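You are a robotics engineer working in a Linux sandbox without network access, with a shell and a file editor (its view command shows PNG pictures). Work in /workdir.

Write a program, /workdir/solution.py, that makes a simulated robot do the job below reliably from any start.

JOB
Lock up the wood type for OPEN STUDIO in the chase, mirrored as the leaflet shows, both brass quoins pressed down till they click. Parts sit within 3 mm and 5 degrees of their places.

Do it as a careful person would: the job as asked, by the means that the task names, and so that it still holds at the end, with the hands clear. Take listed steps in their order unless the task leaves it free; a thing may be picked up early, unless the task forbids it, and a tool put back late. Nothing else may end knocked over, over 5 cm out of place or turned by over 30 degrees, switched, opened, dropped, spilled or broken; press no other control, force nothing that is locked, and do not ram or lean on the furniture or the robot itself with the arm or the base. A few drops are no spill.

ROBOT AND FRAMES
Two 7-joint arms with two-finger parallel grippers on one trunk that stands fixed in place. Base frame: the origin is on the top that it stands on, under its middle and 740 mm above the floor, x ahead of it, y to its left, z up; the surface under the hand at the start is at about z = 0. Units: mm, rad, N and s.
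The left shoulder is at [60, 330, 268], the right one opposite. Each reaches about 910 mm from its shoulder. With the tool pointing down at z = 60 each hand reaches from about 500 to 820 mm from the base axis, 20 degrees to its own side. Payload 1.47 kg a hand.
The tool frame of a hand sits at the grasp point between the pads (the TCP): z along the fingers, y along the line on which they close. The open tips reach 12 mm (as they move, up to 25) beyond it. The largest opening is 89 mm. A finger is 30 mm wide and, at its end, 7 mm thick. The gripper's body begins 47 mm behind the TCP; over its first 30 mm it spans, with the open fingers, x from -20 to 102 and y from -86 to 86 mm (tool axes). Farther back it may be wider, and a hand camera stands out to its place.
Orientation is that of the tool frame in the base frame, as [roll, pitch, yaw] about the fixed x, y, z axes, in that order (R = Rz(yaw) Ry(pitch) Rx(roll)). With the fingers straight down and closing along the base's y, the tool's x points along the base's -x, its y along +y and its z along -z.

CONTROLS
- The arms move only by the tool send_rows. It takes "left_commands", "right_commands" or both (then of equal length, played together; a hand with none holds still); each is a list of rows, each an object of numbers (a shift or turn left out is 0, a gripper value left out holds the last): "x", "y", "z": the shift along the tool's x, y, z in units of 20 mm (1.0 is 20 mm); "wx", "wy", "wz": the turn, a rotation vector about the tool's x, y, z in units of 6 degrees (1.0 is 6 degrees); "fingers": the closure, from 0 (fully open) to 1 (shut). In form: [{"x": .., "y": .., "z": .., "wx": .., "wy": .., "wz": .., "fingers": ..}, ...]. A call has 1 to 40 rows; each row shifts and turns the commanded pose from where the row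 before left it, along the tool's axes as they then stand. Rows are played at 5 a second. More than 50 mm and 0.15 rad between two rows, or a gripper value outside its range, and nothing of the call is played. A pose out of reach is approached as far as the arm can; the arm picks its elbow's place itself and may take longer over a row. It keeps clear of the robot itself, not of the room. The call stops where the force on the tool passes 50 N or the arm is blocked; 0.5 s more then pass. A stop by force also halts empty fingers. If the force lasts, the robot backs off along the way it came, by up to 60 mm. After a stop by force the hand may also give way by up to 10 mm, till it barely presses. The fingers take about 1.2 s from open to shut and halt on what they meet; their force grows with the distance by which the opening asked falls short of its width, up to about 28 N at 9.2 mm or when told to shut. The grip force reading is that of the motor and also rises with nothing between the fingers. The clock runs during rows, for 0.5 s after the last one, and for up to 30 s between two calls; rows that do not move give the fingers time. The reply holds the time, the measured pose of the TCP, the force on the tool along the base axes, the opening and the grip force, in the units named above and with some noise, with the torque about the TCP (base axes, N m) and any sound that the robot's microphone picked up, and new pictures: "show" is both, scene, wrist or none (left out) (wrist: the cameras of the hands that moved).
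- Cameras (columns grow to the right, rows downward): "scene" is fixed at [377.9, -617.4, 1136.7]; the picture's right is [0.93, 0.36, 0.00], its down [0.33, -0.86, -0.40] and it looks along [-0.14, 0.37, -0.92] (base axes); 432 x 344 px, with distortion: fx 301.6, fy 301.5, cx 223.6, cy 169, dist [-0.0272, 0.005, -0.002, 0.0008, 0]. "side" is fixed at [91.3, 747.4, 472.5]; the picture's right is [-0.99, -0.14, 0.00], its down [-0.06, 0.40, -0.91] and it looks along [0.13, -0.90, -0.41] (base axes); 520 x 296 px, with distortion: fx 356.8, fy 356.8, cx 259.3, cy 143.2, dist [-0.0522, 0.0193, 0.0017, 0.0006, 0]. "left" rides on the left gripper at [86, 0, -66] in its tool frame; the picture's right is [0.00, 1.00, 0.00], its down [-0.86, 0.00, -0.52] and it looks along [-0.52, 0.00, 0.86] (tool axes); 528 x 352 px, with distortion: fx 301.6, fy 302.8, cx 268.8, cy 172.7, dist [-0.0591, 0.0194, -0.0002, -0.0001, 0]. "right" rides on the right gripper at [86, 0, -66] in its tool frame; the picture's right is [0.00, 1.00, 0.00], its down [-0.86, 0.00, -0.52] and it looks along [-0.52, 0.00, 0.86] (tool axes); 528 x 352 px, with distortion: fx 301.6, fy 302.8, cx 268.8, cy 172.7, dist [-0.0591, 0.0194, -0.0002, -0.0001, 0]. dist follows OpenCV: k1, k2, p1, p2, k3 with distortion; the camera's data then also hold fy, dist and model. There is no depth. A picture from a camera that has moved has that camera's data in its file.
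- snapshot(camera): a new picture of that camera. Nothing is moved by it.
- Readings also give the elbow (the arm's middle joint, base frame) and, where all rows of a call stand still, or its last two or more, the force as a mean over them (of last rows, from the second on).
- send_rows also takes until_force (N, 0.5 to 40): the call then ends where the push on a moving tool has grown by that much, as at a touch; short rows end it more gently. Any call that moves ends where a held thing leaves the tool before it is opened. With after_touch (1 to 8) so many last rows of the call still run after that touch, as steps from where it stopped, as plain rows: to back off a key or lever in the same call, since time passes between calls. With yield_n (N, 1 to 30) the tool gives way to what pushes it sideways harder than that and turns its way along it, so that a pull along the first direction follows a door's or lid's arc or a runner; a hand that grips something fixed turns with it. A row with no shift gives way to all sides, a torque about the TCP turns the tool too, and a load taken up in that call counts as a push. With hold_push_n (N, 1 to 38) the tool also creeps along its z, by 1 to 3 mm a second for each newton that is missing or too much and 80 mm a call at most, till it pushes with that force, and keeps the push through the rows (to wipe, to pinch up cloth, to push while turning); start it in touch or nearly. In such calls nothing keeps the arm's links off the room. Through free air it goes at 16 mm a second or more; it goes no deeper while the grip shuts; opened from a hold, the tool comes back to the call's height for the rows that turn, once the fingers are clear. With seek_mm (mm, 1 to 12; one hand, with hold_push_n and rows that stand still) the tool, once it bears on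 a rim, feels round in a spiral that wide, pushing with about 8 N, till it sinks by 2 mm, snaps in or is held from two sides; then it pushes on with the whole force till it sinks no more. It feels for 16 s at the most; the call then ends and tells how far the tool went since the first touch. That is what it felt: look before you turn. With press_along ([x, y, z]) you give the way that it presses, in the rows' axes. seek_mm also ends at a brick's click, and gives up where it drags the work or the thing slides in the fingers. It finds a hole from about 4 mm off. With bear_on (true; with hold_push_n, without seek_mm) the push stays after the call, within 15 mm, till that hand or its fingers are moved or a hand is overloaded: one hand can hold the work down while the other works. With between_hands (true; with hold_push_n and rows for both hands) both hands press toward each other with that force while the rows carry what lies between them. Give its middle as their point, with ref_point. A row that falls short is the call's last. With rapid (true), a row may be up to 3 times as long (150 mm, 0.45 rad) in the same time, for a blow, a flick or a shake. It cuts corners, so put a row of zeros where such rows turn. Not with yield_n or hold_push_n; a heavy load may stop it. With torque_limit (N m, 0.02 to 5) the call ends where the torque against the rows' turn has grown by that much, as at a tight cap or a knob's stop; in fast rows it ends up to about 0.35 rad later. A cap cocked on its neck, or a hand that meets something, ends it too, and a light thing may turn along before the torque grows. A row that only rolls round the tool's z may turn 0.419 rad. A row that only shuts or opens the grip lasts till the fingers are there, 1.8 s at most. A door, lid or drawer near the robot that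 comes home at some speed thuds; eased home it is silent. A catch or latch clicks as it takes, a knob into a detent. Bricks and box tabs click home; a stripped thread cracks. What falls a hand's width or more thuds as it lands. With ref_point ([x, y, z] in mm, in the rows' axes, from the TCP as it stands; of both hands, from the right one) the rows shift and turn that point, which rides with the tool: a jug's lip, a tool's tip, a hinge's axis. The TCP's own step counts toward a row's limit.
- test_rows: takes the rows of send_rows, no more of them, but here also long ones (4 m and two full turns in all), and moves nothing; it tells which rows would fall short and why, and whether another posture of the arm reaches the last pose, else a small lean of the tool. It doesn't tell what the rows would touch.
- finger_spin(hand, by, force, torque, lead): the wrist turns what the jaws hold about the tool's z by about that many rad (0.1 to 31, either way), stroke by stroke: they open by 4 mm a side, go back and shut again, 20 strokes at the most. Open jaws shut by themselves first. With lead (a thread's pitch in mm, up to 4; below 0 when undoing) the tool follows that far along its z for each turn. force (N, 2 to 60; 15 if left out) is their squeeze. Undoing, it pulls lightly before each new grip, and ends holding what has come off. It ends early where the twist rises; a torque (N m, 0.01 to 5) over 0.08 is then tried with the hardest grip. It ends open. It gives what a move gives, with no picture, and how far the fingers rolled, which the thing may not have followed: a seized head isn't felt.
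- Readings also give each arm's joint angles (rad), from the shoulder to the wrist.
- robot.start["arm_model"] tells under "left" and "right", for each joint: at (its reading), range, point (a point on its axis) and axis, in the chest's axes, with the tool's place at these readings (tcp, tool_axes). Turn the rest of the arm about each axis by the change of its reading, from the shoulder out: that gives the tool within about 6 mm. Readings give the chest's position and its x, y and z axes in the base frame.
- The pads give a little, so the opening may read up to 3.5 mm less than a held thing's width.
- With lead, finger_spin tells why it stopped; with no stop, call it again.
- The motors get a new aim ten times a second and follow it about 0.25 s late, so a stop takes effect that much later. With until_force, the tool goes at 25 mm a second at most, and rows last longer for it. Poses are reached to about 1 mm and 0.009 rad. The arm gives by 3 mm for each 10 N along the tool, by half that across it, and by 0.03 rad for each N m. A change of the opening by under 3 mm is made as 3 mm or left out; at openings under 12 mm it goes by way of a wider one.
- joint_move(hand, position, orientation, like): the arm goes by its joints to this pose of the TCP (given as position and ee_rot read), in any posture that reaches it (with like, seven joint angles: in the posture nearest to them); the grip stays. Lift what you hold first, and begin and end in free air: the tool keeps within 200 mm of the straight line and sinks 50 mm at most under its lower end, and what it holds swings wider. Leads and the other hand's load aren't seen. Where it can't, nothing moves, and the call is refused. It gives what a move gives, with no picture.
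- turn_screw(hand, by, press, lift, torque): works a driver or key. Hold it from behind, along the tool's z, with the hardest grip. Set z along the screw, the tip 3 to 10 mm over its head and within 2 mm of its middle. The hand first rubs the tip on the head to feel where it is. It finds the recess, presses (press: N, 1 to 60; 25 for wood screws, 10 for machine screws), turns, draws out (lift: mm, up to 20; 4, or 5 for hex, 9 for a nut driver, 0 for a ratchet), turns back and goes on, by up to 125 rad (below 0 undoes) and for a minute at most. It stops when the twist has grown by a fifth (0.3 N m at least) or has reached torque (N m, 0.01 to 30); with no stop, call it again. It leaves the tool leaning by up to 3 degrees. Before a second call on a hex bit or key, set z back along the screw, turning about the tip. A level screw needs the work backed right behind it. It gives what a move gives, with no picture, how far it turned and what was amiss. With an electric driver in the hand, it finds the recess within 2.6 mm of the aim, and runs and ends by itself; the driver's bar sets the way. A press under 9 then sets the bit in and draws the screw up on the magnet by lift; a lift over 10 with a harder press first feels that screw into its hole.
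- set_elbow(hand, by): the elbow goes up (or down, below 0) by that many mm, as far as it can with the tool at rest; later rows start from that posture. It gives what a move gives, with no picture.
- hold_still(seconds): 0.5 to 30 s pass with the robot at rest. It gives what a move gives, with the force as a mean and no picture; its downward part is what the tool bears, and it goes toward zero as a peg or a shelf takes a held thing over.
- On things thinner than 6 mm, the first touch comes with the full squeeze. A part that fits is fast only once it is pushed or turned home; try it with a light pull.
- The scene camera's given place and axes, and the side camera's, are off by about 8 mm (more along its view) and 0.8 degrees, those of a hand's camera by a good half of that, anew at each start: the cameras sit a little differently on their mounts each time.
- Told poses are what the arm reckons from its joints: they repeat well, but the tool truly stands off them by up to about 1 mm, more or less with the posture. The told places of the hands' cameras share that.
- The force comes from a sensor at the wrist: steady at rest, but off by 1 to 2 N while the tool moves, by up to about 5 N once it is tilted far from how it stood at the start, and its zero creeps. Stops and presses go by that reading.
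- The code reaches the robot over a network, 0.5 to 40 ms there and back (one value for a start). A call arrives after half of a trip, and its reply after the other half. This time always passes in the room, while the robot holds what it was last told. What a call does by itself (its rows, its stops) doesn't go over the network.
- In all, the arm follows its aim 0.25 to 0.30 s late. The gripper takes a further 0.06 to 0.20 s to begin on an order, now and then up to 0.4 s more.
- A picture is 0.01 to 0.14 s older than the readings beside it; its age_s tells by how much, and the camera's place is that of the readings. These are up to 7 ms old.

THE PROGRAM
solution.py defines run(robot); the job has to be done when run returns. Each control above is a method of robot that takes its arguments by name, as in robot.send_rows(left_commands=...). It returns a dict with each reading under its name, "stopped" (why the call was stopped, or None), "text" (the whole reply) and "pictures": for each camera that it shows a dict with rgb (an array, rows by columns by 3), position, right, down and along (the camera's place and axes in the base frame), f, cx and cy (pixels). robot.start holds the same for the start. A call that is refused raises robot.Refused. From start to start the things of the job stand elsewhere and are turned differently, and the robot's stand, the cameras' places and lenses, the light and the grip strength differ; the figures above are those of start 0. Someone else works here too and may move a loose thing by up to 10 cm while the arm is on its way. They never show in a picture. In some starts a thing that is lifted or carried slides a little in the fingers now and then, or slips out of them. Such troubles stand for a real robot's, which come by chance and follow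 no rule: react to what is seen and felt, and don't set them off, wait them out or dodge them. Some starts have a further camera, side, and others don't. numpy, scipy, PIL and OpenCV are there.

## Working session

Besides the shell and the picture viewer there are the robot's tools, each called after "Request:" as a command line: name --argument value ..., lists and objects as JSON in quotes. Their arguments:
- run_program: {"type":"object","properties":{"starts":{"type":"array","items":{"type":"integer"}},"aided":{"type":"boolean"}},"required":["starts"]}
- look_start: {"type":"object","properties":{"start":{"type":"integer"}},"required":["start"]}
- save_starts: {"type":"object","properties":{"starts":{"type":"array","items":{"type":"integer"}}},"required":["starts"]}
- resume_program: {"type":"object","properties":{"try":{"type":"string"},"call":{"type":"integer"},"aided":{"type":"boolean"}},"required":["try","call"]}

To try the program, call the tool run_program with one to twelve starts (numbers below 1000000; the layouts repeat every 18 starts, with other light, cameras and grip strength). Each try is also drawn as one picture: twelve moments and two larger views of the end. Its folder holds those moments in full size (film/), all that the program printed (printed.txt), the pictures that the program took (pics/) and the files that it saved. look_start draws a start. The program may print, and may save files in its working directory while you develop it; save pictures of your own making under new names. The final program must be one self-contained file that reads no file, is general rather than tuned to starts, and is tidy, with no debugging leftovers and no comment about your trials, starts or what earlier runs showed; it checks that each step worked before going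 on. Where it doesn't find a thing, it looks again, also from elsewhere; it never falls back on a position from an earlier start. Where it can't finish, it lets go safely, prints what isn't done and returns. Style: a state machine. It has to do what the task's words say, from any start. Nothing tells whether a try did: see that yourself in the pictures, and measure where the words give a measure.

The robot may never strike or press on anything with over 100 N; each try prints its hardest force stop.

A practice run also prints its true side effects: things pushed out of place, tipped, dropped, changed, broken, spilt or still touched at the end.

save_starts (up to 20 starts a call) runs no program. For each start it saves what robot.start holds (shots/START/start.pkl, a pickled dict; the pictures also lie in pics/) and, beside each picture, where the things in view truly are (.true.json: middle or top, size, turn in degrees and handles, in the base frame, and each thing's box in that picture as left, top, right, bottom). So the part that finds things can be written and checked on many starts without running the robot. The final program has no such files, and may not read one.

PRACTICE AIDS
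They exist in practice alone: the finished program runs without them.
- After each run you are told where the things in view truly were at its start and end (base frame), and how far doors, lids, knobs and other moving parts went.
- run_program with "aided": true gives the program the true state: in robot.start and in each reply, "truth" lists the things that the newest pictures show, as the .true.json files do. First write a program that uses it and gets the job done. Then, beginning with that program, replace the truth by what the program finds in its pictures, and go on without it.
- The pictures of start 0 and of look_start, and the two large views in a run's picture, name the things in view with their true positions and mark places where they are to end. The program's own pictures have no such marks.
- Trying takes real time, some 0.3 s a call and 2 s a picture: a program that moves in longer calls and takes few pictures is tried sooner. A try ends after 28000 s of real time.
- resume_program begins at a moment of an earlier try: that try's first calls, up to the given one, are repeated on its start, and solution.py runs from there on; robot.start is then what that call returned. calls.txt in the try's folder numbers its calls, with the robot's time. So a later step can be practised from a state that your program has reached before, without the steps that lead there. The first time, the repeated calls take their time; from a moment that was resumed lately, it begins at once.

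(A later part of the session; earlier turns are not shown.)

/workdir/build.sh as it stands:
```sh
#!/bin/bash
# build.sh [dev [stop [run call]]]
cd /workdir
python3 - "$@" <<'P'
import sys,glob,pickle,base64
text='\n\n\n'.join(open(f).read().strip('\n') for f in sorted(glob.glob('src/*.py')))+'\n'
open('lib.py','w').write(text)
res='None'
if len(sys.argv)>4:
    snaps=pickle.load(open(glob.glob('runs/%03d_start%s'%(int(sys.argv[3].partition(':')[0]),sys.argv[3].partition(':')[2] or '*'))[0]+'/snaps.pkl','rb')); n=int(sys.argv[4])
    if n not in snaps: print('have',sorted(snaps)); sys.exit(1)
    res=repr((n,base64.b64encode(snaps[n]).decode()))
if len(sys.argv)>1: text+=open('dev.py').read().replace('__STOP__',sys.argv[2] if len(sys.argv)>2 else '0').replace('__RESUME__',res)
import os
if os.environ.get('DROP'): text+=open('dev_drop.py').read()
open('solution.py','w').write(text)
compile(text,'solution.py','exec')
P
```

```bash
cd /workdir && cat src/f_bench.py
```

```text
# ------------------------------------------------------------------------------------ what lies where

MAST = [Column((0, 0), 54, 75), Box.between((-125, -36, 50), (74, 36, 115)),
        Box.between((-26, -26, 0), (26, 26, 1000), shift(-15, 0, 100) @ turn(Y, -13.2))]
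TOLERANCE, TURN_TOLERANCE = 3.0, 5.0
ROWS = (('star', 'O', 'P', 'E', 'N', 'star'), ('S', 'T', 'U', 'D', 'I', 'O'))


@dataclass(eq=False)
class Slot:
    """A place in the forme. Its part goes home `toward` what it bears on and `along` that into the corner."""
    kind: Kind
    pose: np.ndarray
    toward: np.ndarray
    along: np.ndarray
    part: Part = None
    locked: bool = False
    owed: tuple = ()    # the ways in which it is still to be pushed, however it looks
    pushes: int = 0
    tries: int = 0

    @property
    def is_quoin(self):
        return self.kind.stuff == 'brass'


def forme():
    """The leaflet's steps in their order; each row reads from right to left."""
    slots, y = [], 0.0
    for names, spacer in zip(ROWS, (REGLET, LONG_BAR)):
        x = 0.0
        for name in names:
            width = BLOCKS[name].size[0]
            slots.append(Slot(BLOCKS[name], shift(x - width / 2, y - BLOCK_LENGTH / 2, BLOCK_HEIGHT / 2), Y, X))
            x -= width
        thickness, length, height = spacer.size
        x = -length
        slots.append(Slot(spacer, shift(x / 2, y - BLOCK_LENGTH - thickness / 2, height / 2) @ turn(Z, 90), Y, X))
        y -= BLOCK_LENGTH + thickness
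    thickness, length, height = SHORT_BAR.size
    slots.append(Slot(SHORT_BAR, shift(x - thickness / 2, -length / 2, height / 2), X, Y))
    height = LONG_QUOIN.size[2]
    slots.append(Slot(LONG_QUOIN, shift(x / 2, (y - DEPTH) / 2, height / 2) @ turn(Z, 90), Y, X))
    slots.append(Slot(SHORT_QUOIN, shift((x - thickness - WIDTH) / 2, -length / 2, height / 2), X, Y))
    return slots


class Bench:
    """All that is known about the table and the things on it."""

    def __init__(self, hands):
        self.hands = hands
        self.chase = self.leaflet = None
        self.slots = forme()
        self.loose = []
        self.leads = []         # places where something showed that could not be made out
        self.mishaps = []       # (kind, place) of the parts that fell and have not been looked for
        self.fallen = set()     # kinds that may lie any way up
        self.stands = list(MAST)
        for hand in hands:
            self.stands += [Column(hand.shoulder, 64, 25), Column(hand.shoulder, 50, 320)]
        low, high = TABLE.bounds()
        ticks = [np.arange(low[axis] + 20, high[axis], 30) for axis in (0, 1)]
        self.cells = np.stack(np.meshgrid(*ticks, [10]), -1).reshape(-1, 3)
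        self.seen = np.zeros(len(self.cells), bool)
        self.curiosity = np.ones(len(self.cells))

    def place_of(self, slot):
        return self.chase @ slot.pose

    def outward(self, way):
        """A direction in the chase as the base frame has it."""
        return self.chase[:3, :3] @ way

    def error(self, slot, part=None):
        """The offset (chase axes) and the turn by which a part, by default its own, stands off a slot."""
        place = self.place_of(slot)
        pose = slot.kind.nearest_alike((part or slot.part).pose, place)
        return (pose - place)[:3, 3] @ self.chase[:3, :3], angle_between(pose, place)

    def in_place(self, slot):
        offset, angle = self.error(slot)
        return np.linalg.norm(offset) <= TOLERANCE and angle <= TURN_TOLERANCE

    def parts(self):
        return self.loose + [slot.part for slot in self.slots if slot.part]

    def tall_things(self):
        leaflet = [] if self.leaflet is None else [Box(self.leaflet @ box.pose, box.half + 4) for box in LEAFLET]
        return self.stands + leaflet

    def ironwork(self):
        return [] if self.chase is None else [box.placed(self.chase) for box in WALLS + LUGS + [STONE]]

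    def on_stone(self, point):
        return STONE.placed(self.chase).gap(point * (1, 1, 0) + STONE_HEIGHT / 2 * Z) < 0

    def nearby(self, points):
        """Whether points lie on the piece of the table that belongs to the job."""
        off = np.linalg.norm(points - apply(self.chase, CHASE_MIDDLE), axis=-1)
        return (off < 630) & (TABLE.gap(points * (1, 1, 0) - Z) < 0)

    def fixed_screens(self, with_stone):
        """What may hide a part from a camera, other parts aside."""
        leaflet = [] if self.leaflet is None else [box.placed(self.leaflet) for box in LEAFLET]
        posts = [Box(stand.pose, stand.half * (0.8, 0.8, 1)) for stand in self.stands]
        iron = [Box(box.pose, box.half - 0.3) for box in self.ironwork()]
        return leaflet + posts + (iron if with_stone else iron[:-1])

    def screens(self, point, without=None):
        """What may hide a part that lies at this point from a camera."""
        return self.fixed_screens(not self.on_stone(point)) + [p.body for p in self.parts() if p is not without]

    def fixtures(self):
        return [Box(TABLE.pose, TABLE.half + (900, 900, 0))] + self.tall_things() + self.ironwork()

    def obstacles(self, without=None):
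        """All that must not be touched, the table first."""
        return self.fixtures() + [part.box for part in self.parts() if part is not without]

    def align(self, hand, view):
        """Corrects the hand's own idea of where it is by the chase in its picture."""
        screens = [box.placed(self.chase) for box in WALLS + LUGS] + [part.body for part in self.parts()]
        spread = np.array([1.0, 1.0, 1e-3, 1e-5, 1e-5, 1e-5])
        pose, support, count = fit_pose([view], CHASE_EDGES, self.chase, spread, (3, 2, 1.5, 1), screens)
        if support > 0.5 and count > 50 and view.grain(apply(pose, CHASE_MIDDLE)) < 1.0:
            change = (self.chase - pose)[:3, 3]
            hand.offset = hand.offset + change
            view.pose = moved(view.pose, change)
            view.screens = [box.placed(shift(*change)) for box in view.screens]

    def track(self, view, part, starts=(), possible=lambda fit: True):
        """Follows a known part into a new picture, from its last pose or else from other starts.

        Returns None where too little of it is in sight.
        """
        kind, screens = part.kind, self.screens(part.middle, part)
        if in_sight(view, kind, part.pose, screens, -2) < 0.6 or view.grain(part.middle) > 1.9:
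            return None
        reach = max(2.0, (1.5 + 2 * part.grain) / view.grain(part.middle))
        best = Part(kind, part.pose)
        for start in [part.pose, *starts]:
            fit = match([view], kind, start, FLAT, (reach, 0.7 * reach, 0.5 * reach, 1.5, 1), screens)
            if possible(fit) and fit.score - 0.003 * distance(fit.pose, part.pose) > best.score:
                best = fit
            if kind.glyph and best.score > SURE:
                break
        return best

    def observe(self, view, focus=None):
        """Brings the loose parts up to date from a picture. The part in focus is made out anew."""
        for part in list(self.loose):
            around = itertools.product((-4, 0, 4), repeat=2) if part is focus else ()
            fit = self.track(view, part, [shift(x, y) @ part.pose for x, y in around if x or y])
            if fit is None or part.perched and part is not focus:
                continue
            if part.perched:
                vars(part).update(vars(fit))
                if fit.score < UNLIKE:
                    self.drop(part)
                continue
            if fit.score > UNLIKE and (part is focus or fit.doubt < 0.8 * part.doubt):
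                fit = self.review(view, part, fit)
            if fit.score < (LIKELY if part is focus else UNLIKE):
                self.lose(part)
            elif part is focus or fit.score > LIKELY and \
                    (fit.doubt < part.doubt or distance(fit.pose, part.pose) > 3 + 3 * fit.doubt):
                vars(part).update(vars(fit))
        self.discover(view)
        self.leads = [lead for lead in self.leads if all(part.box.gap(lead) > 8 for part in self.parts())]
        corners = self.cells[:, None] + 35 * np.array([X, Y, -X, -Y])
        clear = view.shows(self.cells, self.fixed_screens(False)) & view.shows(corners).all(1)
        self.seen |= clear & (view.grain(self.cells) < 1.6)

    def review(self, view, part, fit):
        """The best account of what lies where a part was tracked to, be it another part or a longer one."""
        screens, ground = self.screens(part.middle, part), fit.box.bounds()[0][2]
        fallen = {*self.astray(), part.kind} & self.fallen
        width, length, _ = fit.kind.extent(turn(Z, -yaw_of(fit.pose)) @ fit.pose)
        footprint = shift(*fit.middle[:2], ground) @ turn(Z, yaw_of(fit.pose))
        for larger, *size, whole in self.footprints(view, ground, part):
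            if whole and size[1] > max(width, length) + 10 and distance(larger, footprint) < size[1] / 3:
                options = identify(view, larger, *size, fallen, screens)
                if options and options[0].score > LIKELY:
                    return options[0]
        # From some directions a plain part looks much the same on either of two sides, so a close look counts on.
        trust = 0.04 * (part.grain <= 1.0 and not part.kind.glyph)
        options = [fit] + identify(view, footprint, width, length, fallen, screens)
        return max(options, key=lambda one: one.score + trust * (one is fit))

    def footprints(self, view, ground, without=None):
        """The footprints on the table or on the stone that nothing known accounts for."""
        parts = [part.body for part in self.parts() if part is not without]
        raised = ground > STONE_HEIGHT / 2
        screens = self.fixed_screens(not raised)
        found = footprints(view, ground, view.covered(screens + parts, 3), screens)
        return [(footprint, width, length, whole) for footprint, width, length, whole in found
                if view.grain(footprint[:3, 3]) < 1.9 and width > 6 and length < 260
                and self.nearby(footprint[:3, 3]) and self.on_stone(footprint[:3, 3]) == raised]

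    def discover(self, view):
        """Adds the parts that show in a picture for the first time."""
        for ground in (0.0, STONE_HEIGHT) if self.astray() else (0.0,):
            for footprint, width, length, whole in self.footprints(view, ground):
                options = identify(view, footprint, width, length, self.astray(), self.screens(footprint[:3, 3]))
                if options and options[0].score > (LIKELY if whole else SURE):
                    self.loose.append(options[0])
                elif all(np.linalg.norm(lead - footprint[:3, 3]) > 40 for lead in self.leads):
                    self.leads.append(footprint[:3, 3] + 8 * Z)

    def in_chase(self, kind):
        """The loose parts of a kind on the stone, where one picture does not show whether they lie flat."""
        return [part for part in self.loose if part.kind is kind and self.on_stone(part.middle)]

    def rummage(self, views, kind, near):
        """Makes out a fallen part, at whatever slant it lies, from several pictures."""
        seeming = self.in_chase(kind)[-1:] if self.surplus(kind) >= 0 else []
        self.loose = [part for part in self.loose if part not in seeming]
        fit = find_fallen(views, kind, near, self.parts(), self.fixtures(), self.fixed_screens(True))
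        for part in seeming:
            flat = match(views, kind, part.pose, FLAT, (3, 2, 1.5, 1), self.screens(near))
            overlap = -clearance(flat.box.surface(4), self.obstacles())
            if flat.score + 0.03 - 0.1 * max(0, overlap - 1.5) > fit.score or fit.score <= UNLIKE:
                self.loose.append(part)
                return
        if fit.score > UNLIKE:
            self.loose.append(fit)

    def surplus(self, kind):
        """How many more parts of a kind are known than the forme needs."""
        held = [hand.load for hand in self.hands if hand.load]
        return sum(part.kind is kind for part in self.parts() + held) - sum(slot.kind is kind for slot in self.slots)

    def astray(self):
        """The kinds of which a part has fallen and is not yet found."""
        return [kind for kind in self.fallen if self.surplus(kind) < 0]

    def lose(self, part):
        """Forgets where a part is and wants its surroundings looked at again."""
        self.loose = [other for other in self.loose if other is not part]
        for slot in self.slots:
            if slot.part is part:
                slot.part, slot.locked = None, False
        near = np.linalg.norm((self.cells - part.middle)[:, :2], axis=1) < 150
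        self.seen &= ~near
        self.curiosity[near] = 8

    def drop(self, part):
        """Notes that a part has fallen or tipped over about here."""
        self.lose(part)
        self.fallen.add(part.kind)
        height = 10 + STONE_HEIGHT * self.on_stone(part.middle)
        self.mishaps.append((part.kind, part.middle * (1, 1, 0) + height * Z))

    def fill(self, slot, part):
        """Notes that a part stands in its slot or only a push away from it."""
        self.loose = [other for other in self.loose if other is not part]
        slot.part, slot.pushes = part, 0
        slot.owed = () if slot.is_quoin else (slot.toward,) if slot.kind.glyph else (slot.along, slot.toward)
        self.settle(slot)

    def within_a_push(self, slot, part):
        offset, angle = self.error(slot, part)
        farthest = (2, 2) if slot.is_quoin else (40, 25)
        gaps = -np.array([slot.toward, slot.along]) @ offset
        return angle < 12 and abs(offset[2]) < 2 and ((gaps > -3) & (gaps < farthest)).all()

    def settle(self, slot):
        """Takes a slot's part back to where it bears on its neighbours, if it seems to be beyond that."""
        beyond = np.maximum(self.error(slot)[0], 0) * (1, 1, 0)
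        slot.part.pose = moved(slot.part.pose, -self.outward(beyond))

    def check_forme(self, view, focus=None):
        """Brings the parts in the chase up to date from a picture. Tells whether it showed the one in focus."""
        shown = False
        for slot in self.slots:
            if slot.part and (slot is focus or slot.kind.glyph):
                gaps = itertools.product((0, 4, 9, 15), (0, 4)) if slot is focus else [(0, 0)]
                shown |= self.find_in_slot(view, slot, gaps) and slot is focus
            if slot.part and slot.kind.stuff == 'dark':
                self.gauge(view, slot)
        return shown

    def find_in_slot(self, view, slot, gaps):
        """Looks for a slot's part where it last stood and at these gaps from its place; tells whether it showed."""
        place = slot.kind.nearest_alike(self.place_of(slot), slot.part.pose)
        starts = [moved(place, -self.outward(a * slot.toward + b * slot.along)) for a, b in gaps]
        fit = self.track(view, slot.part, starts, lambda one: self.error(slot, one)[0][:2].max() < 2)
        if fit is None or fit.grain > 1.0 or fit.score < (LIKELY if slot.kind.glyph else UNLIKE):
            return False
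        vars(slot.part).update(vars(fit))
        self.settle(slot)
        return True

    def gauge(self, view, slot):
        """Finds by its colour how far a bar stands from its corner, which its edges hardly show."""
        bar, gap = slot.part, -self.error(slot)[0] @ slot.along
        screens = self.screens(bar.middle, bar)
        if in_sight(view, bar.kind, bar.pose, screens, -1) > 0.97 and view.grain(bar.middle) < 1.0:
            poses = [moved(bar.pose, (gap - other) * self.outward(slot.along)) for other in np.arange(0, gap + 7, 0.8)]
            scores = [likeness(view, bar.kind, pose, screens) - 0.004 * distance(pose, bar.pose) for pose in poses]
            if max(scores) > LIKELY:
                bar.pose = poses[int(np.argmax(scores))]

    def free_spots(self, kind, without=None):
        """Middles of the patches of table that were seen empty."""
        room = np.min([thing.gap(self.cells) for thing in self.obstacles(without)[1:]] +
                      [np.linalg.norm(self.cells - lead, axis=1) - 40 for lead in self.leads], 0)
        reach = kind.size[1] / 2 + 30
        inland = self.nearby(self.cells[:, None] + (reach + 60) * np.array([X, Y, -X, -Y])).all(1)
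        return self.cells[self.seen & inland & (room > reach)] * (1, 1, 0)


def yaw_of(pose):
    """The heading of the first of a part's axes that lies level."""
    return heading(pose[:3, int(abs(pose[2, 0]) > 0.7)])


def levelled(pose):
    """The way a part lies, squared to the base axes."""
    rotation = (turn(Z, -yaw_of(pose)) @ pose)[:3, :3]
    options = Rotation.create_group('O').as_matrix()
    return frame(options[np.argmax((options * rotation).sum((1, 2)))])
```

```bash
cd /workdir && cat src/g_plans.py
```

```text
# ------------------------------------------------------------------------------------ planning

TRAVEL_FLOOR = 46.0     # nothing on the table or in the chase is higher
LOOK_HEIGHT = 100.0
RELEASE = 6.0           # the jaws let go by opening this much wider than the part
UPPER_ARM_ROOM = 100.0  # round the other arm's shoulder
RAKE_GAP = 2.5          # a finger that is to push a part comes down this far behind it
HANDOVER_OFFSET = 44.0


@dataclass
class Grasp:
    """The tool's pose in the frame of a part, and what the part is taken for."""
    hand: Hand
    pose: np.ndarray
    width: float
    rest: np.ndarray = None     # the way it is to be set aside on the table
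    to_hand_over: bool = False
    opening: float = OPEN


def cheapest(costs, options, judge, patience=60):
    """The option for which its cost plus what `judge` adds is least; `judge` gives None for one that won't do."""
    best, least = None, np.inf
    for index in np.argsort(costs)[:patience]:
        if costs[index] >= least:
            break
        extra = judge(options[index])
        if extra is not None and costs[index] + extra < least:
            best, least = options[index], costs[index] + extra
    return best


def strain(margin):
    """The cost of working near the limits of an arm."""
    return np.where(margin < -4, np.inf, 0.4 * np.maximum(14 - margin, 0) + 3 * np.maximum(1 - margin, 0))


def tool_at(tips, closing, along, width):
    """The tool's pose with its fingertips at a point, shut on something that wide."""
    return frame(np.array([np.cross(closing, along), closing, along]).T, tips - tip_reach(width - 2) * along)


def grasps_for_slot(slot):
    """Tool poses, in the part's frame, with which it can go into its slot."""
    kind, toward, along = slot.kind, slot.toward @ slot.pose[:3, :3], slot.along @ slot.pose[:3, :3]
    width, height = abs(toward @ kind.size), kind.size[2]
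    if kind.glyph:
        depth, offsets = height - 8, [kind.size[0] / 2 - FINGER_HALF_WIDTH - min(4.5, kind.size[0] / 4)]
    elif slot.is_quoin:
        depth, offsets = 8, [0]
    else:
        depth, offsets = (11 if kind is REGLET else 7), [12, -12, 0, 30, -30]
    return [(tool_at((height / 2 - depth) * Z + offset * along, side * toward, -Z, width), width, abs(offset) / 30)
            for offset in offsets for side in (1, -1)]


def grasps_for_table(kind, lie, rest):
    """Tool poses, in the part's frame, that take it from one way of lying and can leave it in another."""
    up, new_up, found = lie[2, :3], rest[2, :3], []
    for axis, width in zip(np.eye(3), kind.size):
        on_face = bool(kind.glyph and axis[2])
        if width > 70 or abs(axis @ up) + abs(axis @ new_up) > 0.5 or (on_face and up @ new_up < 0.5):
            continue
        for closing in axis, -axis:
            aside = np.cross(closing, -up)
            height, span = abs(up @ kind.size), abs(aside @ kind.size)
            if up @ new_up > 0.5:
                shares = (0, 0.16, -0.16, 0.3, -0.3, 0.41, -0.41) if span > 70 else (0, 0.25, -0.25)
                leans, depths = np.radians((0, 12, -12, 24, -22, 36, 48)), {15: 0, 7: 4, 4.5: 14}
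                for lean, share, (depth, risk) in itertools.product(leans, shares, depths.items()):
                    tips = max(height - depth, 3 + FINGER_HALF_WIDTH * abs(np.sin(lean))) - height / 2
                    along = np.sin(lean) * aside - np.cos(lean) * up
                    pose = tool_at(tips * up + share * span * aside, closing, along, width)
                    found.append((pose, width, 8 * abs(lean) + 10 * abs(share) + risk + 10 * on_face))
            elif aside @ new_up > 0.5:
                for lean in np.radians((30, 25, 20)):
                    tips = (2 + FINGER_HALF_WIDTH * np.sin(lean) - height / 2) * up
                    tips = tips + (2 + FINGER_HALF_WIDTH * np.cos(lean) - span / 2) * new_up
                    pose = tool_at(tips, closing, -np.cos(lean) * up - np.sin(lean) * new_up, width)
                    found.append((pose, width, 3 - 4 * lean))
    return found


def handover_grasp(up, end):
    """The tool's pose in the reglet's frame, coming down on one of its ends with the camera outward."""
    closing = np.cross(-up, end * Y)
    width, height = abs(closing @ REGLET.size), abs(up @ REGLET.size)
    return tool_at(HANDOVER_OFFSET * end * Y + max(3 - height / 2, -2) * up, closing, -up, width), width


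def over(point, height, yaw, lean=0.0):
    """The tool's pose from which its camera has the point in the clear part of its picture."""
    return shift(*point) @ pointing(yaw, lean) @ shift(0.4 * (height + 66) - 86, 0, -height)


class Planner:
    """Chooses poses and ways that the arms can take without touching anything."""

    def __init__(self, bench, hands):
        self.bench, self.hands = bench, hands
        self.barred = []    # (hand, pose) that turned out not to work

    def other(self, hand):
        return self.hands[hand is self.hands[0]]

    def body_of(self, hand, pose, opening):
        arm = solve_arm(hand.shoulder, pose)[1][0]
        return [box.placed(pose) for box in finger_boxes(opening) + palm_boxes(opening)] + \
               [Box(shift(*point), np.full(3, 0.8 * ARM_RADIUS)) for point in arm]

    def room(self, hand, poses, opening, without=None, fine=True, extra=()):
        """The least gap between the hand or its arm and anything else, over the poses."""
        poses = np.reshape(poses, (-1, 4, 4))
        things = self.bench.obstacles(without) + list(extra) + [Column(self.other(hand).shoulder, UPPER_ARM_ROOM, 650)]
        gap = clearance(apply(poses, hand_points(round(opening), fine)), things)
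        foreign = [thing for thing in things if np.linalg.norm((thing.pose[:3, 3] - hand.shoulder)[:2]) > 1]
        return min(gap, clearance(solve_arm(hand.shoulder, poses)[1], foreign, 25 + ARM_RADIUS) - ARM_RADIUS)

    def allowed(self, hand, pose):
        return not any(hand is who and distance(pose, there) < 12 and angle_between(pose, there) < 8
                       for who, there in self.barred)

    def wariness(self, hand, points):
        """The cost of going near the places where the hand has failed."""
        return 3 * sum(np.linalg.norm(points - there[:3, 3], axis=-1) < 70 for who, there in self.barred if who is hand)

    def effort(self, hand, poses):
        """About the seconds that it takes the hand to get to each pose, and the strain of standing there."""
        poses = np.reshape(poses, (-1, 4, 4))
        joints, _, margin = solve_arm(hand.shoulder, poses)
        way = np.linalg.norm(poses[:, :3, 3] - hand.pose[:3, 3], axis=1)
        winding = np.abs(joints[:, 6] - hand.joints[6])
        other = self.other(hand)
        crowding = 4 * (1 - ramp(np.linalg.norm((poses[:, :3, 3] - other.shoulder)[:, :2], axis=1), 170, 270))
        return np.maximum(way / 200, winding / 45) + strain(margin) + crowding + 2 * (not other.parked) + \
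            self.wariness(hand, poses[:, :3, 3])

    def route(self, hand, goal):
        """A path through free air to the goal, or None."""
        start, other = hand.target, self.other(hand)
        floor = Box.between((-900, -1500, 0), (1500, 1500, TRAVEL_FLOOR))
        extra = self.body_of(other, other.pose, other.width) + [floor]
        cargo = np.zeros((1, 3)) if hand.load is None else hand.load.box.surface(15)

        def room(poses):
            poses = np.array(poses)
            return min(self.room(hand, poses, OPEN if hand.load is None else hand.width, None, False, extra),
                       clearance(apply(poses, cargo), self.bench.obstacles() + extra))

        least_room = min(14, room([start]), room([goal])) - 3
        least_margin = min(4, *hand.margin([start, goal])) - 4
        a, b = start[:3, 3] - hand.shoulder, goal[:3, 3] - hand.shoulder
        share = np.array([0.12, 0.3, 0.5, 0.7, 0.88])
        bulge, straight = np.sin(np.pi * share) ** 0.5, a + share[:, None] * (b - a)
        bearings = heading(a) + share * (heading(b) - heading(a))
        radii = np.interp(share, (0, 1), (np.hypot(*a[:2]), np.hypot(*b[:2])))
        ways = [straight] + [np.array([direction(angle) for angle in bearings]) * (radii + wider * bulge)[:, None] +
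                             straight * Z for wider in (0, 60, -80, 140, -170, -260)]
        ways = [way + higher * bulge[:, None] * Z for way in ways for higher in (0, 30, 80, 160, 270)]
        ways.sort(key=lambda way: np.linalg.norm(np.diff([a, *way, b], axis=0), axis=1).sum() + way[:, 2].max())
        best, least = None, 6.0
        for way in ways:
            path = hand.sweep(start, way + hand.shoulder, goal, hand.joints[6])
            lack = max(least_margin - hand.margin(path).min(), 0)
            if lack < least:
                gap = room(path)
                lack += max(least_room - gap, 0) if gap > min(3, least_room) else np.inf
            if lack < least:
                best, least = path, lack
            if least == 0:
                break
        return best

    def viewpoint(self, point, heights, hands=None, unlike=()):
        """A hand and a pose from which to look at a point, in another direction than the poses given."""
        options = [(hand, over(point, height, yaw, lean), rank + abs(lean) / 8) for hand in hands or self.hands
                   for rank, height in enumerate(heights) for yaw in range(0, 360, 20) for lean in (0, 18, -15)]
        costs = np.concatenate([self.effort(hand, [pose for who, pose, _ in options if who is hand])
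                                for hand in hands or self.hands]) + [cost for _, _, cost in options]
        costs += [sum(max(0, 100 - angle_between(pose, known)) / 3 for known in unlike) for _, pose, _ in options]
        best = cheapest(costs, options, lambda option: self.free_air(*option[:2]))
        return best and best[:2]

    def free_air(self, hand, pose):
        return 0 if self.allowed(hand, pose) and self.room(hand, pose, OPEN, fine=False) > 15 else None

    def survey_view(self):
        """The hand and the pose that show the most of the table not yet seen, and the cells that it should show."""
        bench = self.bench
        off = np.linalg.norm(bench.cells - apply(bench.chase, CHASE_MIDDLE), axis=1)
        free = np.min([thing.gap(bench.cells) for thing in bench.tall_things() + bench.ironwork()], 0) > 15
        worth = bench.curiosity * ~bench.seen * free * bench.nearby(bench.cells) * (1.1 - ramp(off, 400, 650))
        poses = np.array([over(cell, 250, yaw) for cell in bench.cells[::7] for yaw in range(0, 360, 45)])
        poses = poses[poses[:, 0, 3] > 40]
        local = apply(np.array([inverse(pose @ CAMERA) for pose in poses]), bench.cells)
        across, down = local[..., 0] / np.maximum(local[..., 2], 1), local[..., 1] / np.maximum(local[..., 2], 1)
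        shown = (np.abs(across) < 0.68) & (down > -0.44) & (down < 0.14) & (np.linalg.norm(local, axis=2) < 470)
        gain = shown @ worth
        options = [(hand, pose, cells) for hand in self.hands for pose, cells in zip(poses, shown)]
        costs = np.concatenate([(self.effort(hand, poses) + 10) / np.maximum(gain, 1e-9) for hand in self.hands])
        return cheapest(np.where(costs < 60, costs, np.inf), options, lambda option: self.free_air(*option[:2]), 200)

    def judge_grasp(self, grasp, part):
        """Sets how wide the jaws open, and gives the cost of the little room that there is, or None."""
        tool = part.pose @ grasp.pose
        hover = moved(tool, LOOK_HEIGHT * Z)
        if not self.allowed(grasp.hand, tool) or grasp.hand.margin(hover)[0] < -4 \
                or self.room(grasp.hand, hover, OPEN, part, False) < 5:
            return None
        above, best = [moved(tool, height * part.up) for height in (3, 8, 25, 55)], None
        if min(self.room(grasp.hand, tool, grasp.width + extra, part) for extra in (-2, 4)) < 1.0:
            return None
        for extra in (16, 11, 7):
            room = self.room(grasp.hand, above, grasp.width + extra, part)
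            cost = (16 - extra) / 4 + 2 * max(0, 4 - room)
            if room > 1.5 and (best is None or cost < best):
                best, grasp.opening = cost, grasp.width + extra
        return best

    def useful_grasps(self, slot, part):
        """The grasps, with their costs, that take a part straight to its slot or else turn it toward upright."""
        kind, lie = part.kind, levelled(part.pose)
        if kind.upright(part.pose):
            place = self.bench.place_of(slot)
            return [(Grasp(hand, same @ pose, width), cost + float(strain(hand.margin(place @ pose))[0]) +
                     abs(np.diff(hand.wind([part.pose @ same @ pose, place @ pose]))[0]) / 45 +
                     self.wariness(hand, place[:3, 3]))
                    for same in kind.alike if (part.pose @ same)[2, 2] > 0.8
                    for pose, width, cost in grasps_for_slot(slot) for hand in self.hands]
        if kind is REGLET:
            return [(Grasp(hand, *handover_grasp(lie[2, :3], end), to_hand_over=True), 0)
                    for end in (1, -1) for hand in self.hands]
        rests = [lie @ turn(axis, angle) for axis in (Y, X) for angle in (90, -90)]
        rests = [rest for rest in rests if kind.upright(rest)] or rests[:2]
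        return [(Grasp(hand, pose, width, rest), cost) for rest in rests
                for pose, width, cost in grasps_for_table(kind, lie, rest) for hand in self.hands]

    def best_grasp(self, options, part, judge):
        costs = np.array([cost + np.linalg.norm(part.middle - grasp.hand.shoulder) / 100 for grasp, cost in options])
        for hand in self.hands:
            own = [index for index, (grasp, _) in enumerate(options) if grasp.hand is hand]
            if own:
                costs[own] += self.effort(hand, [part.pose @ options[index][0].pose for index in own])
        return cheapest(costs, [grasp for grasp, _ in options], judge, 1000)

    def grasp(self, slot, part, only_aside=False):
        """How to take a part on its way to the slot, or else in order to move it to a better spot."""
        lie = levelled(part.pose)

        def judge(grasp):
            cost = self.judge_grasp(grasp, part)
            if cost is None or grasp.rest is None:
                return cost
            held = Part(part.kind, inverse(grasp.pose))
            spot = self.spot(grasp.hand, held, [grasp.rest], part.pose @ grasp.pose, slot, part)
            return None if spot is None else cost

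        direct = None if only_aside else self.best_grasp(self.useful_grasps(slot, part), part, judge)
        detours = [(Grasp(hand, pose, width, lie), cost)
                   for pose, width, cost in grasps_for_table(part.kind, lie, lie) for hand in self.hands]
        return direct or self.best_grasp(detours, part, judge)

    def hindrance(self, part):
        """The nearest loose part that crowds this one and can be moved away, with its slot and its grasp, or None."""
        rim = part.box.surface(5)
        gaps = {other: other.box.gap(rim).min() for other in self.bench.loose if other is not part}
        for other in sorted((other for other in gaps if gaps[other] < 30), key=gaps.get):
            slot = next(slot for slot in self.bench.slots if slot.kind is other.kind)
            grasp = self.grasp(slot, other, only_aside=True)
            if grasp:
                return other, slot, grasp
        return None

    def spot(self, hand, load, rests, start, slot=None, without=None):
        """The pose on a free patch of table at which to leave a held part, fit for its next step toward the slot."""
        spots = self.bench.free_spots(load.kind, without)
        radius = np.linalg.norm((spots - hand.shoulder)[:, :2], axis=1)
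        way = np.linalg.norm(spots - start[:3, 3], axis=1) / 100 + \
            np.linalg.norm(spots - apply(self.bench.chase, CHASE_MIDDLE), axis=1) / 200 + \
            6 * (1 - ramp(np.linalg.norm(spots, axis=1), 180, 300)) + 3 * (1 - ramp(radius, 250, 330))
        way[(radius < 250) | (radius > 620)] = np.inf
        nearest = [index for index in np.argsort(way)[:80] if np.isfinite(way[index])]
        if not nearest:
            return None
        lies = [shift(z=load.kind.extent(rest)[2] / 2) @ turn(Z, yaw) @ rest
                for rest in rests for yaw in range(0, 360, 20)]
        options = np.array([moved(lie, spots[index]) for index in nearest for lie in lies])
        tools = options @ inverse(load.pose)
        joints, _, margin = solve_arm(hand.shoulder, tools)
        margin = np.minimum(margin, hand.margin(shift(z=70) @ tools))
        costs = np.repeat(way[nearest], len(lies)) + 1.5 * strain(margin) + \
            np.abs(joints[:, 6] - hand.wind(start)[0]) / 60 + np.abs(joints[:, 4]) / 30
        width = load.kind.extent(load.pose)[1]

        def judge(pose):
            tool, part = pose @ inverse(load.pose), Part(load.kind, pose)
            if not self.allowed(hand, tool) or self.room(hand, tool, width + 14, without) < 0.3:
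                return None
            room = clearance(apply(tool, hand_points(round(width + 14), True)), self.bench.obstacles(without)[1:])
            if room < 8 or slot and not self.best_grasp(self.useful_grasps(slot, part), part,
                                                        lambda grasp: self.judge_grasp(grasp, part)):
                return None
            return (25 - room) / 20

        return cheapest(costs, options, judge, 150)

    def set_down(self, hand, slot):
        """The pose at which to let the held part go: as near its slot as the fingers allow."""
        load, bench = hand.load, self.bench
        opening, shape = load.kind.extent(load.pose)[1] + RELEASE, load.box.surface(4)
        if slot.kind.stuff == 'dark':
            gaps, lifts, asides = (2.5, 3.5), np.arange(9, 20), (3.5, 2.5)
        else:
            gaps, lifts, asides = np.arange(12, 24), (0.8, 2.5, 4.5), (4, 2.5, 6, 8) if slot.kind.glyph else (6, 8)
        options = [(same, gap, lift, aside) for same in load.kind.alike
                   for gap, lift, aside in itertools.product(gaps, lifts, asides)
                   if (same @ inverse(load.pose))[2, 2] < -0.9]

        def pose_of(option):
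            same, gap, lift, aside = option
            return moved(bench.place_of(slot) @ same, bench.outward(lift * Z - gap * slot.toward - aside * slot.along))

        def judge(option):
            tool = pose_of(option) @ inverse(load.pose)
            beside = clearance(apply(moved(tool, 3 * Z), shape), bench.obstacles())
            if beside < 1.2 or not self.allowed(hand, tool):
                return None
            room = self.room(hand, [tool, moved(tool, 5 * Z), moved(tool, 10 * Z)], opening)
            return None if room < 0.3 else 3 * max(0, 1.8 - room) + 3 * max(0, 1.8 - beside)

        tools = [pose_of(option) @ inverse(load.pose) for option in options]
        if not tools:
            return None
        costs = [0.1 * gap + 0.5 * lift + 0.3 * abs(aside - asides[0]) for _, gap, lift, aside in options]
        best = cheapest(self.effort(hand, tools) + costs, options, judge, 200)
        return best and pose_of(best)

    def rake(self, part, way, travel):
        """A hand, its opening and its pose behind a part, from which it pushes the part that way.

        It pushes with one open finger, rolled so that the other is raised clear, or else with the back
        of its shut fingers.
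        """
        corners, across = part.box.corners() - part.middle, np.cross(way, Z)
        half, back = (corners @ across).max(), (corners @ way).min()
        bottom, top = part.body.bounds()[0][2], part.body.bounds()[1][2]
        limit = half + FINGER_HALF_WIDTH - min(2 * half - 2, 22) if half < 30 else 0
        steady = max(5, -0.8 * back)    # pushed higher than this, it may tip if it has room to
        risk = 60 if travel > -0.8 * back else 2
        options, costs = [], []
        for hand, side, (opening, roll), offset, height in itertools.product(
                self.hands, (1, -1), ((0.0, 0), (OPEN, 19), (OPEN, 12)),
                set(np.linspace(-1.5, 1.5, 9) * limit),
                np.arange(bottom + 3.5, top - 3.4)):
            ahead, down = apply(turn(across, roll), [way, -Z])
            tip = part.middle * (1, 1, 0) + (back - RAKE_GAP) * way + offset * across + height * Z
            middle = tip + (opening / 2 if roll else -opening / 2 - PLATE) * ahead
            options.append((hand, opening, tool_at(middle, side * ahead, down, opening + 2)))
            costs.append((height - bottom) / 12 + risk * (height - bottom > steady) + max(0, 5 - (top - height)) +
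                         abs(offset) / 10 + 3 * (roll == 0))
        costs = np.array(costs) + np.concatenate([self.effort(hand, [pose for who, _, pose in options if who is hand])
                                                  for hand in self.hands])

        def judge(option):
            hand, opening, tool = option
            if not self.allowed(hand, tool) or self.room(hand, moved(tool, (RAKE_GAP - 0.8) * way), opening) < 0.3:
                return None
            poses = [moved(tool, step) for step in (10 * Z, 4 * Z, 0 * Z, travel / 2 * way, (travel + 1) * way)]
            room = self.room(hand, poses, opening, part)
            return None if room < 0.3 else 4 * max(0, 2 - room)

        return cheapest(costs, options, judge, 1500)

    def meeting(self, giver):
        """The reglet's pose in the air at which the other hand can take it by its narrow way, and that hand's grasp."""
        taker, load = self.other(giver), giver.load
        tool_in_part = inverse(load.pose)
        end, up = np.sign(tool_in_part[1, 3]), -np.sign(tool_in_part[0, 2]) * X
        places = list(itertools.product(range(230, 520, 45), range(-270, 271, 45), (85, 110)))
        poses, grasps = [], []
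        for new_up in Z, -Z:
            grasp = Grasp(taker, *handover_grasp(new_up, -end))
            high = unit(up + new_up)
            lie = frame(np.array([np.cross(Y, high), Y, high]))
            for place, yaw in itertools.product(places, range(0, 360, 20)):
                poses.append(shift(*place) @ turn(Z, yaw) @ lie)
                grasps.append(grasp)
        poses = np.array(poses)
        gives, takes = poses @ tool_in_part, poses @ np.array([grasp.pose for grasp in grasps])
        middles = poses[:, :3, 3] * (1, 1, 0)
        beneath = np.min([thing.gap(middles + 10 * Z) for thing in self.bench.obstacles()[1:]], 0)
        costs = self.effort(giver, gives) + strain(giver.margin(gives)) + 2 * strain(taker.margin(takes)) + \
            poses[:, 2, 3] / 40 + 4 * (1 - ramp(beneath, 0, 80)) + \
            5 * (1 - ramp(STONE.placed(self.bench.chase).gap(middles + 10 * Z), -40, 70))
        costs[giver.side * gives[:, 1, 2] > -0.4] = np.inf

        def judge(index):
            give, take, width = gives[index], takes[index], grasps[index].width
            ready = take @ shift(z=-60)
            if not self.allowed(giver, give) or taker.margin(ready)[0] < 0:
                return None
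            room = min(self.room(giver, give, 50, fine=False),
                       self.room(taker, [take, ready], width + 30, None, False, self.body_of(giver, give, 50)))
            return None if room < 8 else (25 - room) / 5

        index = cheapest(costs, range(len(costs)), judge, 300)
        return None if index is None else (poses[index], grasps[index])
```

```bash
cd /workdir && grep -n '#\|"""' src/c_vision.py src/d_finding.py; grep -n 'open(\|pickle\|truth\|imwrite\|\.save' src/*.py; awk 'length>120' src/*.py | wc -l
```

```text
src/c_vision.py:1:# ------------------------------------------------------------------------------------ pictures
src/c_vision.py:8:    """A picture, the pose of its camera, and the boxes that stand in its way."""
src/c_vision.py:30:        """The size of a pixel at that point."""
src/c_vision.py:68:        """Fills rings of 3-D points into an image that begins at the pixel `origin`."""
src/c_vision.py:80:        """The pixels that the boxes and the view's own screens take up."""
src/c_vision.py:87:        """The edges in sight, and which of them are outlines rather than creases."""
src/c_vision.py:96:        """For each edge point: its pixel, outward normal, the offset to the best edge found, and its strength."""
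src/c_vision.py:131:    """Moves a model onto the edges in the pictures.
src/c_vision.py:135:    """
src/d_finding.py:1:# ------------------------------------------------------------------------------------ finding things
src/d_finding.py:4:SURE, LIKELY, UNLIKE = 0.8, 0.7, 0.5    # scores of a match
src/d_finding.py:6:TELLING_HUES = dict(dark=(10, 30), wood=(40, 56), brass=(60, 90))   # those that no other stuff shows
src/d_finding.py:11:    """A part as last seen. `score` says how well it matched, `grain` is that picture's mm per pixel."""
src/d_finding.py:16:    whole: bool = False     # none of it was hidden
src/d_finding.py:20:        """How easily it may have been taken for another part."""
src/d_finding.py:29:        """The normal of its uppermost side."""
src/d_finding.py:35:        """Whether it lies on or against something rather than flat on the table or the stone."""
src/d_finding.py:48:    """The first pixel and the one past the last of the picture's piece that holds the box."""
src/d_finding.py:55:    """The part drawn into a piece of the picture: a layer each for ground, letter face, letter flanks and sides."""
src/d_finding.py:72:    """How much of the picture round this pose the part's faces explain, each with one colour, from 0 to 1."""
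src/d_finding.py:91:    # A plain part among neighbours has little ground round it to stand out from: grey makes up for that.
src/d_finding.py:111:        # A letter on a shaded side hardly shows but by its lack of the wood's colour.
src/d_finding.py:117:    """The share of a part's top, widened by a rim, that the picture shows."""
src/d_finding.py:124:    """Fits a part to the pictures from a pose near the true one."""
src/d_finding.py:133:    """Finds a part in the jaws, which let it slide along the pads and turn about the closing line."""
src/d_finding.py:139:    # The hand's shadow and the glare on brass leave little colour.
src/d_finding.py:143:        """How far the colours within the part's outline speak for it; at best, if none are given."""
src/d_finding.py:169:    """Rectangles (pose, width, length) of the wood or brass things that stand on a level, and if each is seen whole."""
src/d_finding.py:199:    """The poses, less those that look like an earlier one."""
src/d_finding.py:209:    """The parts that could stand on this footprint, the best match first. Kinds in `fallen` may lie any way up."""
src/d_finding.py:222:    """How much each pixel speaks for or against a part of this kind, beside the known parts or on top of them."""
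src/d_finding.py:235:    """Poses near a point, at any slant, at which a part would fill out the strange patches in all the pictures."""
src/d_finding.py:270:    """The best match for a part that has come to lie on or against other things."""
src/d_finding.py:274:        # How a bar is rolled hardly shows in its outline; mostly it is level across.
src/d_finding.py:284:    """The chase's rough pose from its red head bar, or None."""
src/d_finding.py:305:    """The pose of the leaflet that stands beyond the chase's head, or None."""
src/d_finding.py:325:    """Points on the chase's edges (in its frame) with the normals and pixels at which a picture shows them, or None."""
src/d_finding.py:344:    """The chase's pose, the cameras' poses on their tools and the hands' offsets that fit all pictures of it.
src/d_finding.py:347:    """
0
```

```bash
cd /workdir && cp -r src src_035 && ./build.sh && wc -l solution.py && grep -n 'pickle\|truth\|open(\|Spy\|development' solution.py; tail -5 solution.py; python -m pyflakes solution.py 2>/dev/null; md5sum solution.py
```

```text
2485 solution.py
        return State.DONE


def run(robot):
    Job(robot).run()
3f466e68c084cc5bac27489c5989b03e  solution.py
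```

Request:
run_program --starts '[71,72,73]'

```text
start 71: the program ran to its end; ended at 1042 s after 537 calls; force stops 0; side effects: none; picture: runs/036_start71/film.png
truly, at the start (base frame, mm): star block middle [323.0, 135.0, 12.0], turned 158.0 degrees; letter o block middle [525.0, -290.0, 12.0], turned 2.0 degrees; letter p block middle [280.0, 236.0, 12.0], turned 179.0 degrees; letter e block middle [534.0, -221.0, 12.0], turned 157.0 degrees; letter n block middle [678.0, 150.0, 12.0], turned 48.0 degrees; star block middle [199.0, -356.0, 12.0], turned 98.0 degrees; letter s block middle [186.0, -265.0, 12.0], turned 106.0 degrees; letter t block middle [141.0, 175.0, 12.0], turned -53.0 degrees; letter u block middle [384.0, -337.0, 12.0], turned 4.0 degrees; letter d block middle [192.0, 8.0, 12.0], turned -118.0 degrees; letter i block middle [236.0, -431.0, 12.0], turned 113.0 degrees; letter o block middle [525.0, 254.0, 12.0], turned -124.0 degrees; thin reglet middle [438.0, 459.0, 6.0], turned -37.0 degrees; long spacing bar middle [435.0, -335.0, 9.0], turned -97.0 degrees; short spacing bar middle [492.0, 149.0, 9.0], turned 78.0 degrees; short quoin middle [259.0, -245.0, 8.0], turned 136.0 degrees
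truly, at the end (base frame, mm): star block middle [419.0, -20.0, 32.0], turned 90.0 degrees; letter o block middle [419.0, -130.0, 32.0], turned -90.0 degrees; letter p block middle [419.0, -101.0, 32.0], turned -90.0 degrees; letter e block middle [419.0, -75.0, 32.0], turned -90.0 degrees; letter n block middle [419.0, -47.0, 32.0], turned 90.0 degrees; star block middle [419.0, -156.0, 32.0], turned 90.0 degrees; letter s block middle [357.0, -152.0, 32.0], turned 90.0 degrees; letter t block middle [356.0, -125.0, 32.0], turned -90.0 degrees; letter u block middle [356.0, -97.0, 32.0], turned -90.0 degrees; letter d block middle [356.0, -67.0, 32.0], turned -90.0 degrees; letter i block middle [356.0, -46.0, 32.0], turned -90.0 degrees; letter o block middle [356.0, -24.0, 32.0], turned -90.0 degrees; thin reglet middle [388.0, -88.0, 29.0], turned 90.0 degrees; long spacing bar middle [322.0, -88.0, 29.0], turned -90.0 degrees; short spacing bar middle [387.0, 0.0, 29.0], turned 0.0 degrees; short quoin middle [388.0, 18.0, 31.0], turned -90.0 degrees
PICK: the jaws did not close on the star
SET_IN: the right hand stopped on its way: stopped in row 4 (right hand): the held thing left the tool; the commanded pose is now the measured one
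APPROACH: the left hand finds no way to [ 191. -264.  132.]

start 72: the program ran to its end; ended at 1140 s after 585 calls; force stops 0; side effects: none; picture: runs/036_start72/film.png
truly, at the start (base frame, mm): star block middle [388.0, 36.0, 12.0], turned -61.0 degrees; letter o block middle [114.0, -471.0, 12.0], turned -114.0 degrees; letter p block middle [94.0, 73.0, 12.0], turned 96.0 degrees; letter e block middle [203.0, -475.0, 12.0], turned 10.0 degrees; letter n block middle [349.0, 113.0, 12.0], turned 5.0 degrees; star block middle [588.0, -457.0, 12.0], turned -83.0 degrees; letter s block middle [215.0, -227.0, 12.0], turned 127.0 degrees; letter t block middle [156.0, -57.0, 12.0], turned -99.0 degrees; letter u block middle [173.0, -648.0, 12.0], turned -59.0 degrees; letter d block middle [314.0, 38.0, 12.0], turned -50.0 degrees; letter i block middle [449.0, -446.0, 12.0], turned -60.0 degrees; letter o block middle [483.0, 210.0, 12.0], turned 146.0 degrees; thin reglet middle [178.0, 248.0, 6.0], turned -13.0 degrees; long spacing bar middle [279.0, -486.0, 9.0], turned -82.0 degrees; short spacing bar middle [486.0, 70.0, 9.0], turned 94.0 degrees; short quoin middle [379.0, -603.0, 8.0], turned -53.0 degrees
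truly, at the end (base frame, mm): star block middle [419.0, -256.0, 32.0], turned -90.0 degrees; letter o block middle [419.0, -230.0, 32.0], turned -90.0 degrees; letter p block middle [419.0, -201.0, 32.0], turned -90.0 degrees; letter e block middle [419.0, -175.0, 32.0], turned -90.0 degrees; letter n block middle [419.0, -147.0, 32.0], turned -90.0 degrees; star block middle [419.0, -120.0, 32.0], turned -90.0 degrees; letter s block middle [357.0, -252.0, 32.0], turned 90.0 degrees; letter t block middle [357.0, -225.0, 32.0], turned -90.0 degrees; letter u block middle [357.0, -197.0, 32.0], turned -90.0 degrees; letter d block middle [357.0, -167.0, 32.0], turned -90.0 degrees; letter i block middle [357.0, -146.0, 32.0], turned 90.0 degrees; letter o block middle [357.0, -124.0, 32.0], turned 90.0 degrees; thin reglet middle [388.0, -188.0, 29.0], turned 90.0 degrees; long spacing bar middle [323.0, -188.0, 29.0], turned -90.0 degrees; short spacing bar middle [388.0, -100.0, 29.0], turned 0.0 degrees; short quoin middle [388.0, -82.0, 31.0], turned 90.0 degrees
APPROACH: the right hand finds no way to [221. 239. 129.]

start 73: the program ran to its end; ended at 951 s after 501 calls; force stops 0; side effects: none; picture: runs/036_start73/film.png
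truly, at the start (base frame, mm): star block middle [537.0, -133.0, 12.0], turned -48.0 degrees; letter o block middle [518.0, -318.0, 12.0], turned 98.0 degrees; letter p block middle [496.0, 323.0, 12.0], turned 177.0 degrees; letter e block middle [153.0, -497.0, 12.0], turned -65.0 degrees; letter n block middle [360.0, 313.0, 12.0], turned -71.0 degrees; star block middle [372.0, -474.0, 12.0], turned 109.0 degrees; letter s block middle [237.0, -309.0, 12.0], turned -13.0 degrees; letter t block middle [168.0, -10.0, 12.0], turned -71.0 degrees; letter u block middle [367.0, -285.0, 12.0], turned 149.0 degrees; letter d block middle [252.0, 282.0, 12.0], turned -53.0 degrees; letter i block middle [506.0, -233.0, 12.0], turned -49.0 degrees; letter o block middle [395.0, 378.0, 12.0], turned 65.0 degrees; thin reglet middle [247.0, 412.0, 6.0], turned -174.0 degrees; long spacing bar middle [440.0, -340.0, 9.0], turned -88.0 degrees; short spacing bar middle [494.0, 158.0, 9.0], turned -120.0 degrees; short quoin middle [224.0, -241.0, 8.0], turned -129.0 degrees
truly, at the end (base frame, mm): star block middle [419.0, -156.0, 32.0], turned -90.0 degrees; letter o block middle [419.0, -130.0, 32.0], turned 90.0 degrees; letter p block middle [419.0, -101.0, 32.0], turned -90.0 degrees; letter e block middle [419.0, -75.0, 32.0], turned -90.0 degrees; letter n block middle [419.0, -47.0, 32.0], turned -90.0 degrees; star block middle [419.0, -20.0, 32.0], turned 90.0 degrees; letter s block middle [357.0, -152.0, 32.0], turned 90.0 degrees; letter t block middle [357.0, -125.0, 32.0], turned -90.0 degrees; letter u block middle [357.0, -97.0, 32.0], turned -90.0 degrees; letter d block middle [357.0, -67.0, 32.0], turned -90.0 degrees; letter i block middle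 [357.0, -46.0, 32.0], turned -90.0 degrees; letter o block middle [357.0, -24.0, 32.0], turned 90.0 degrees; thin reglet middle [388.0, -88.0, 29.0], turned -90.0 degrees; long spacing bar middle [323.0, -88.0, 29.0], turned -90.0 degrees; short spacing bar middle [387.0, 0.0, 29.0], turned 180.0 degrees; short quoin middle [388.0, 18.0, 31.0], turned 90.0 degrees
PICK: the jaws did not close on the S
```

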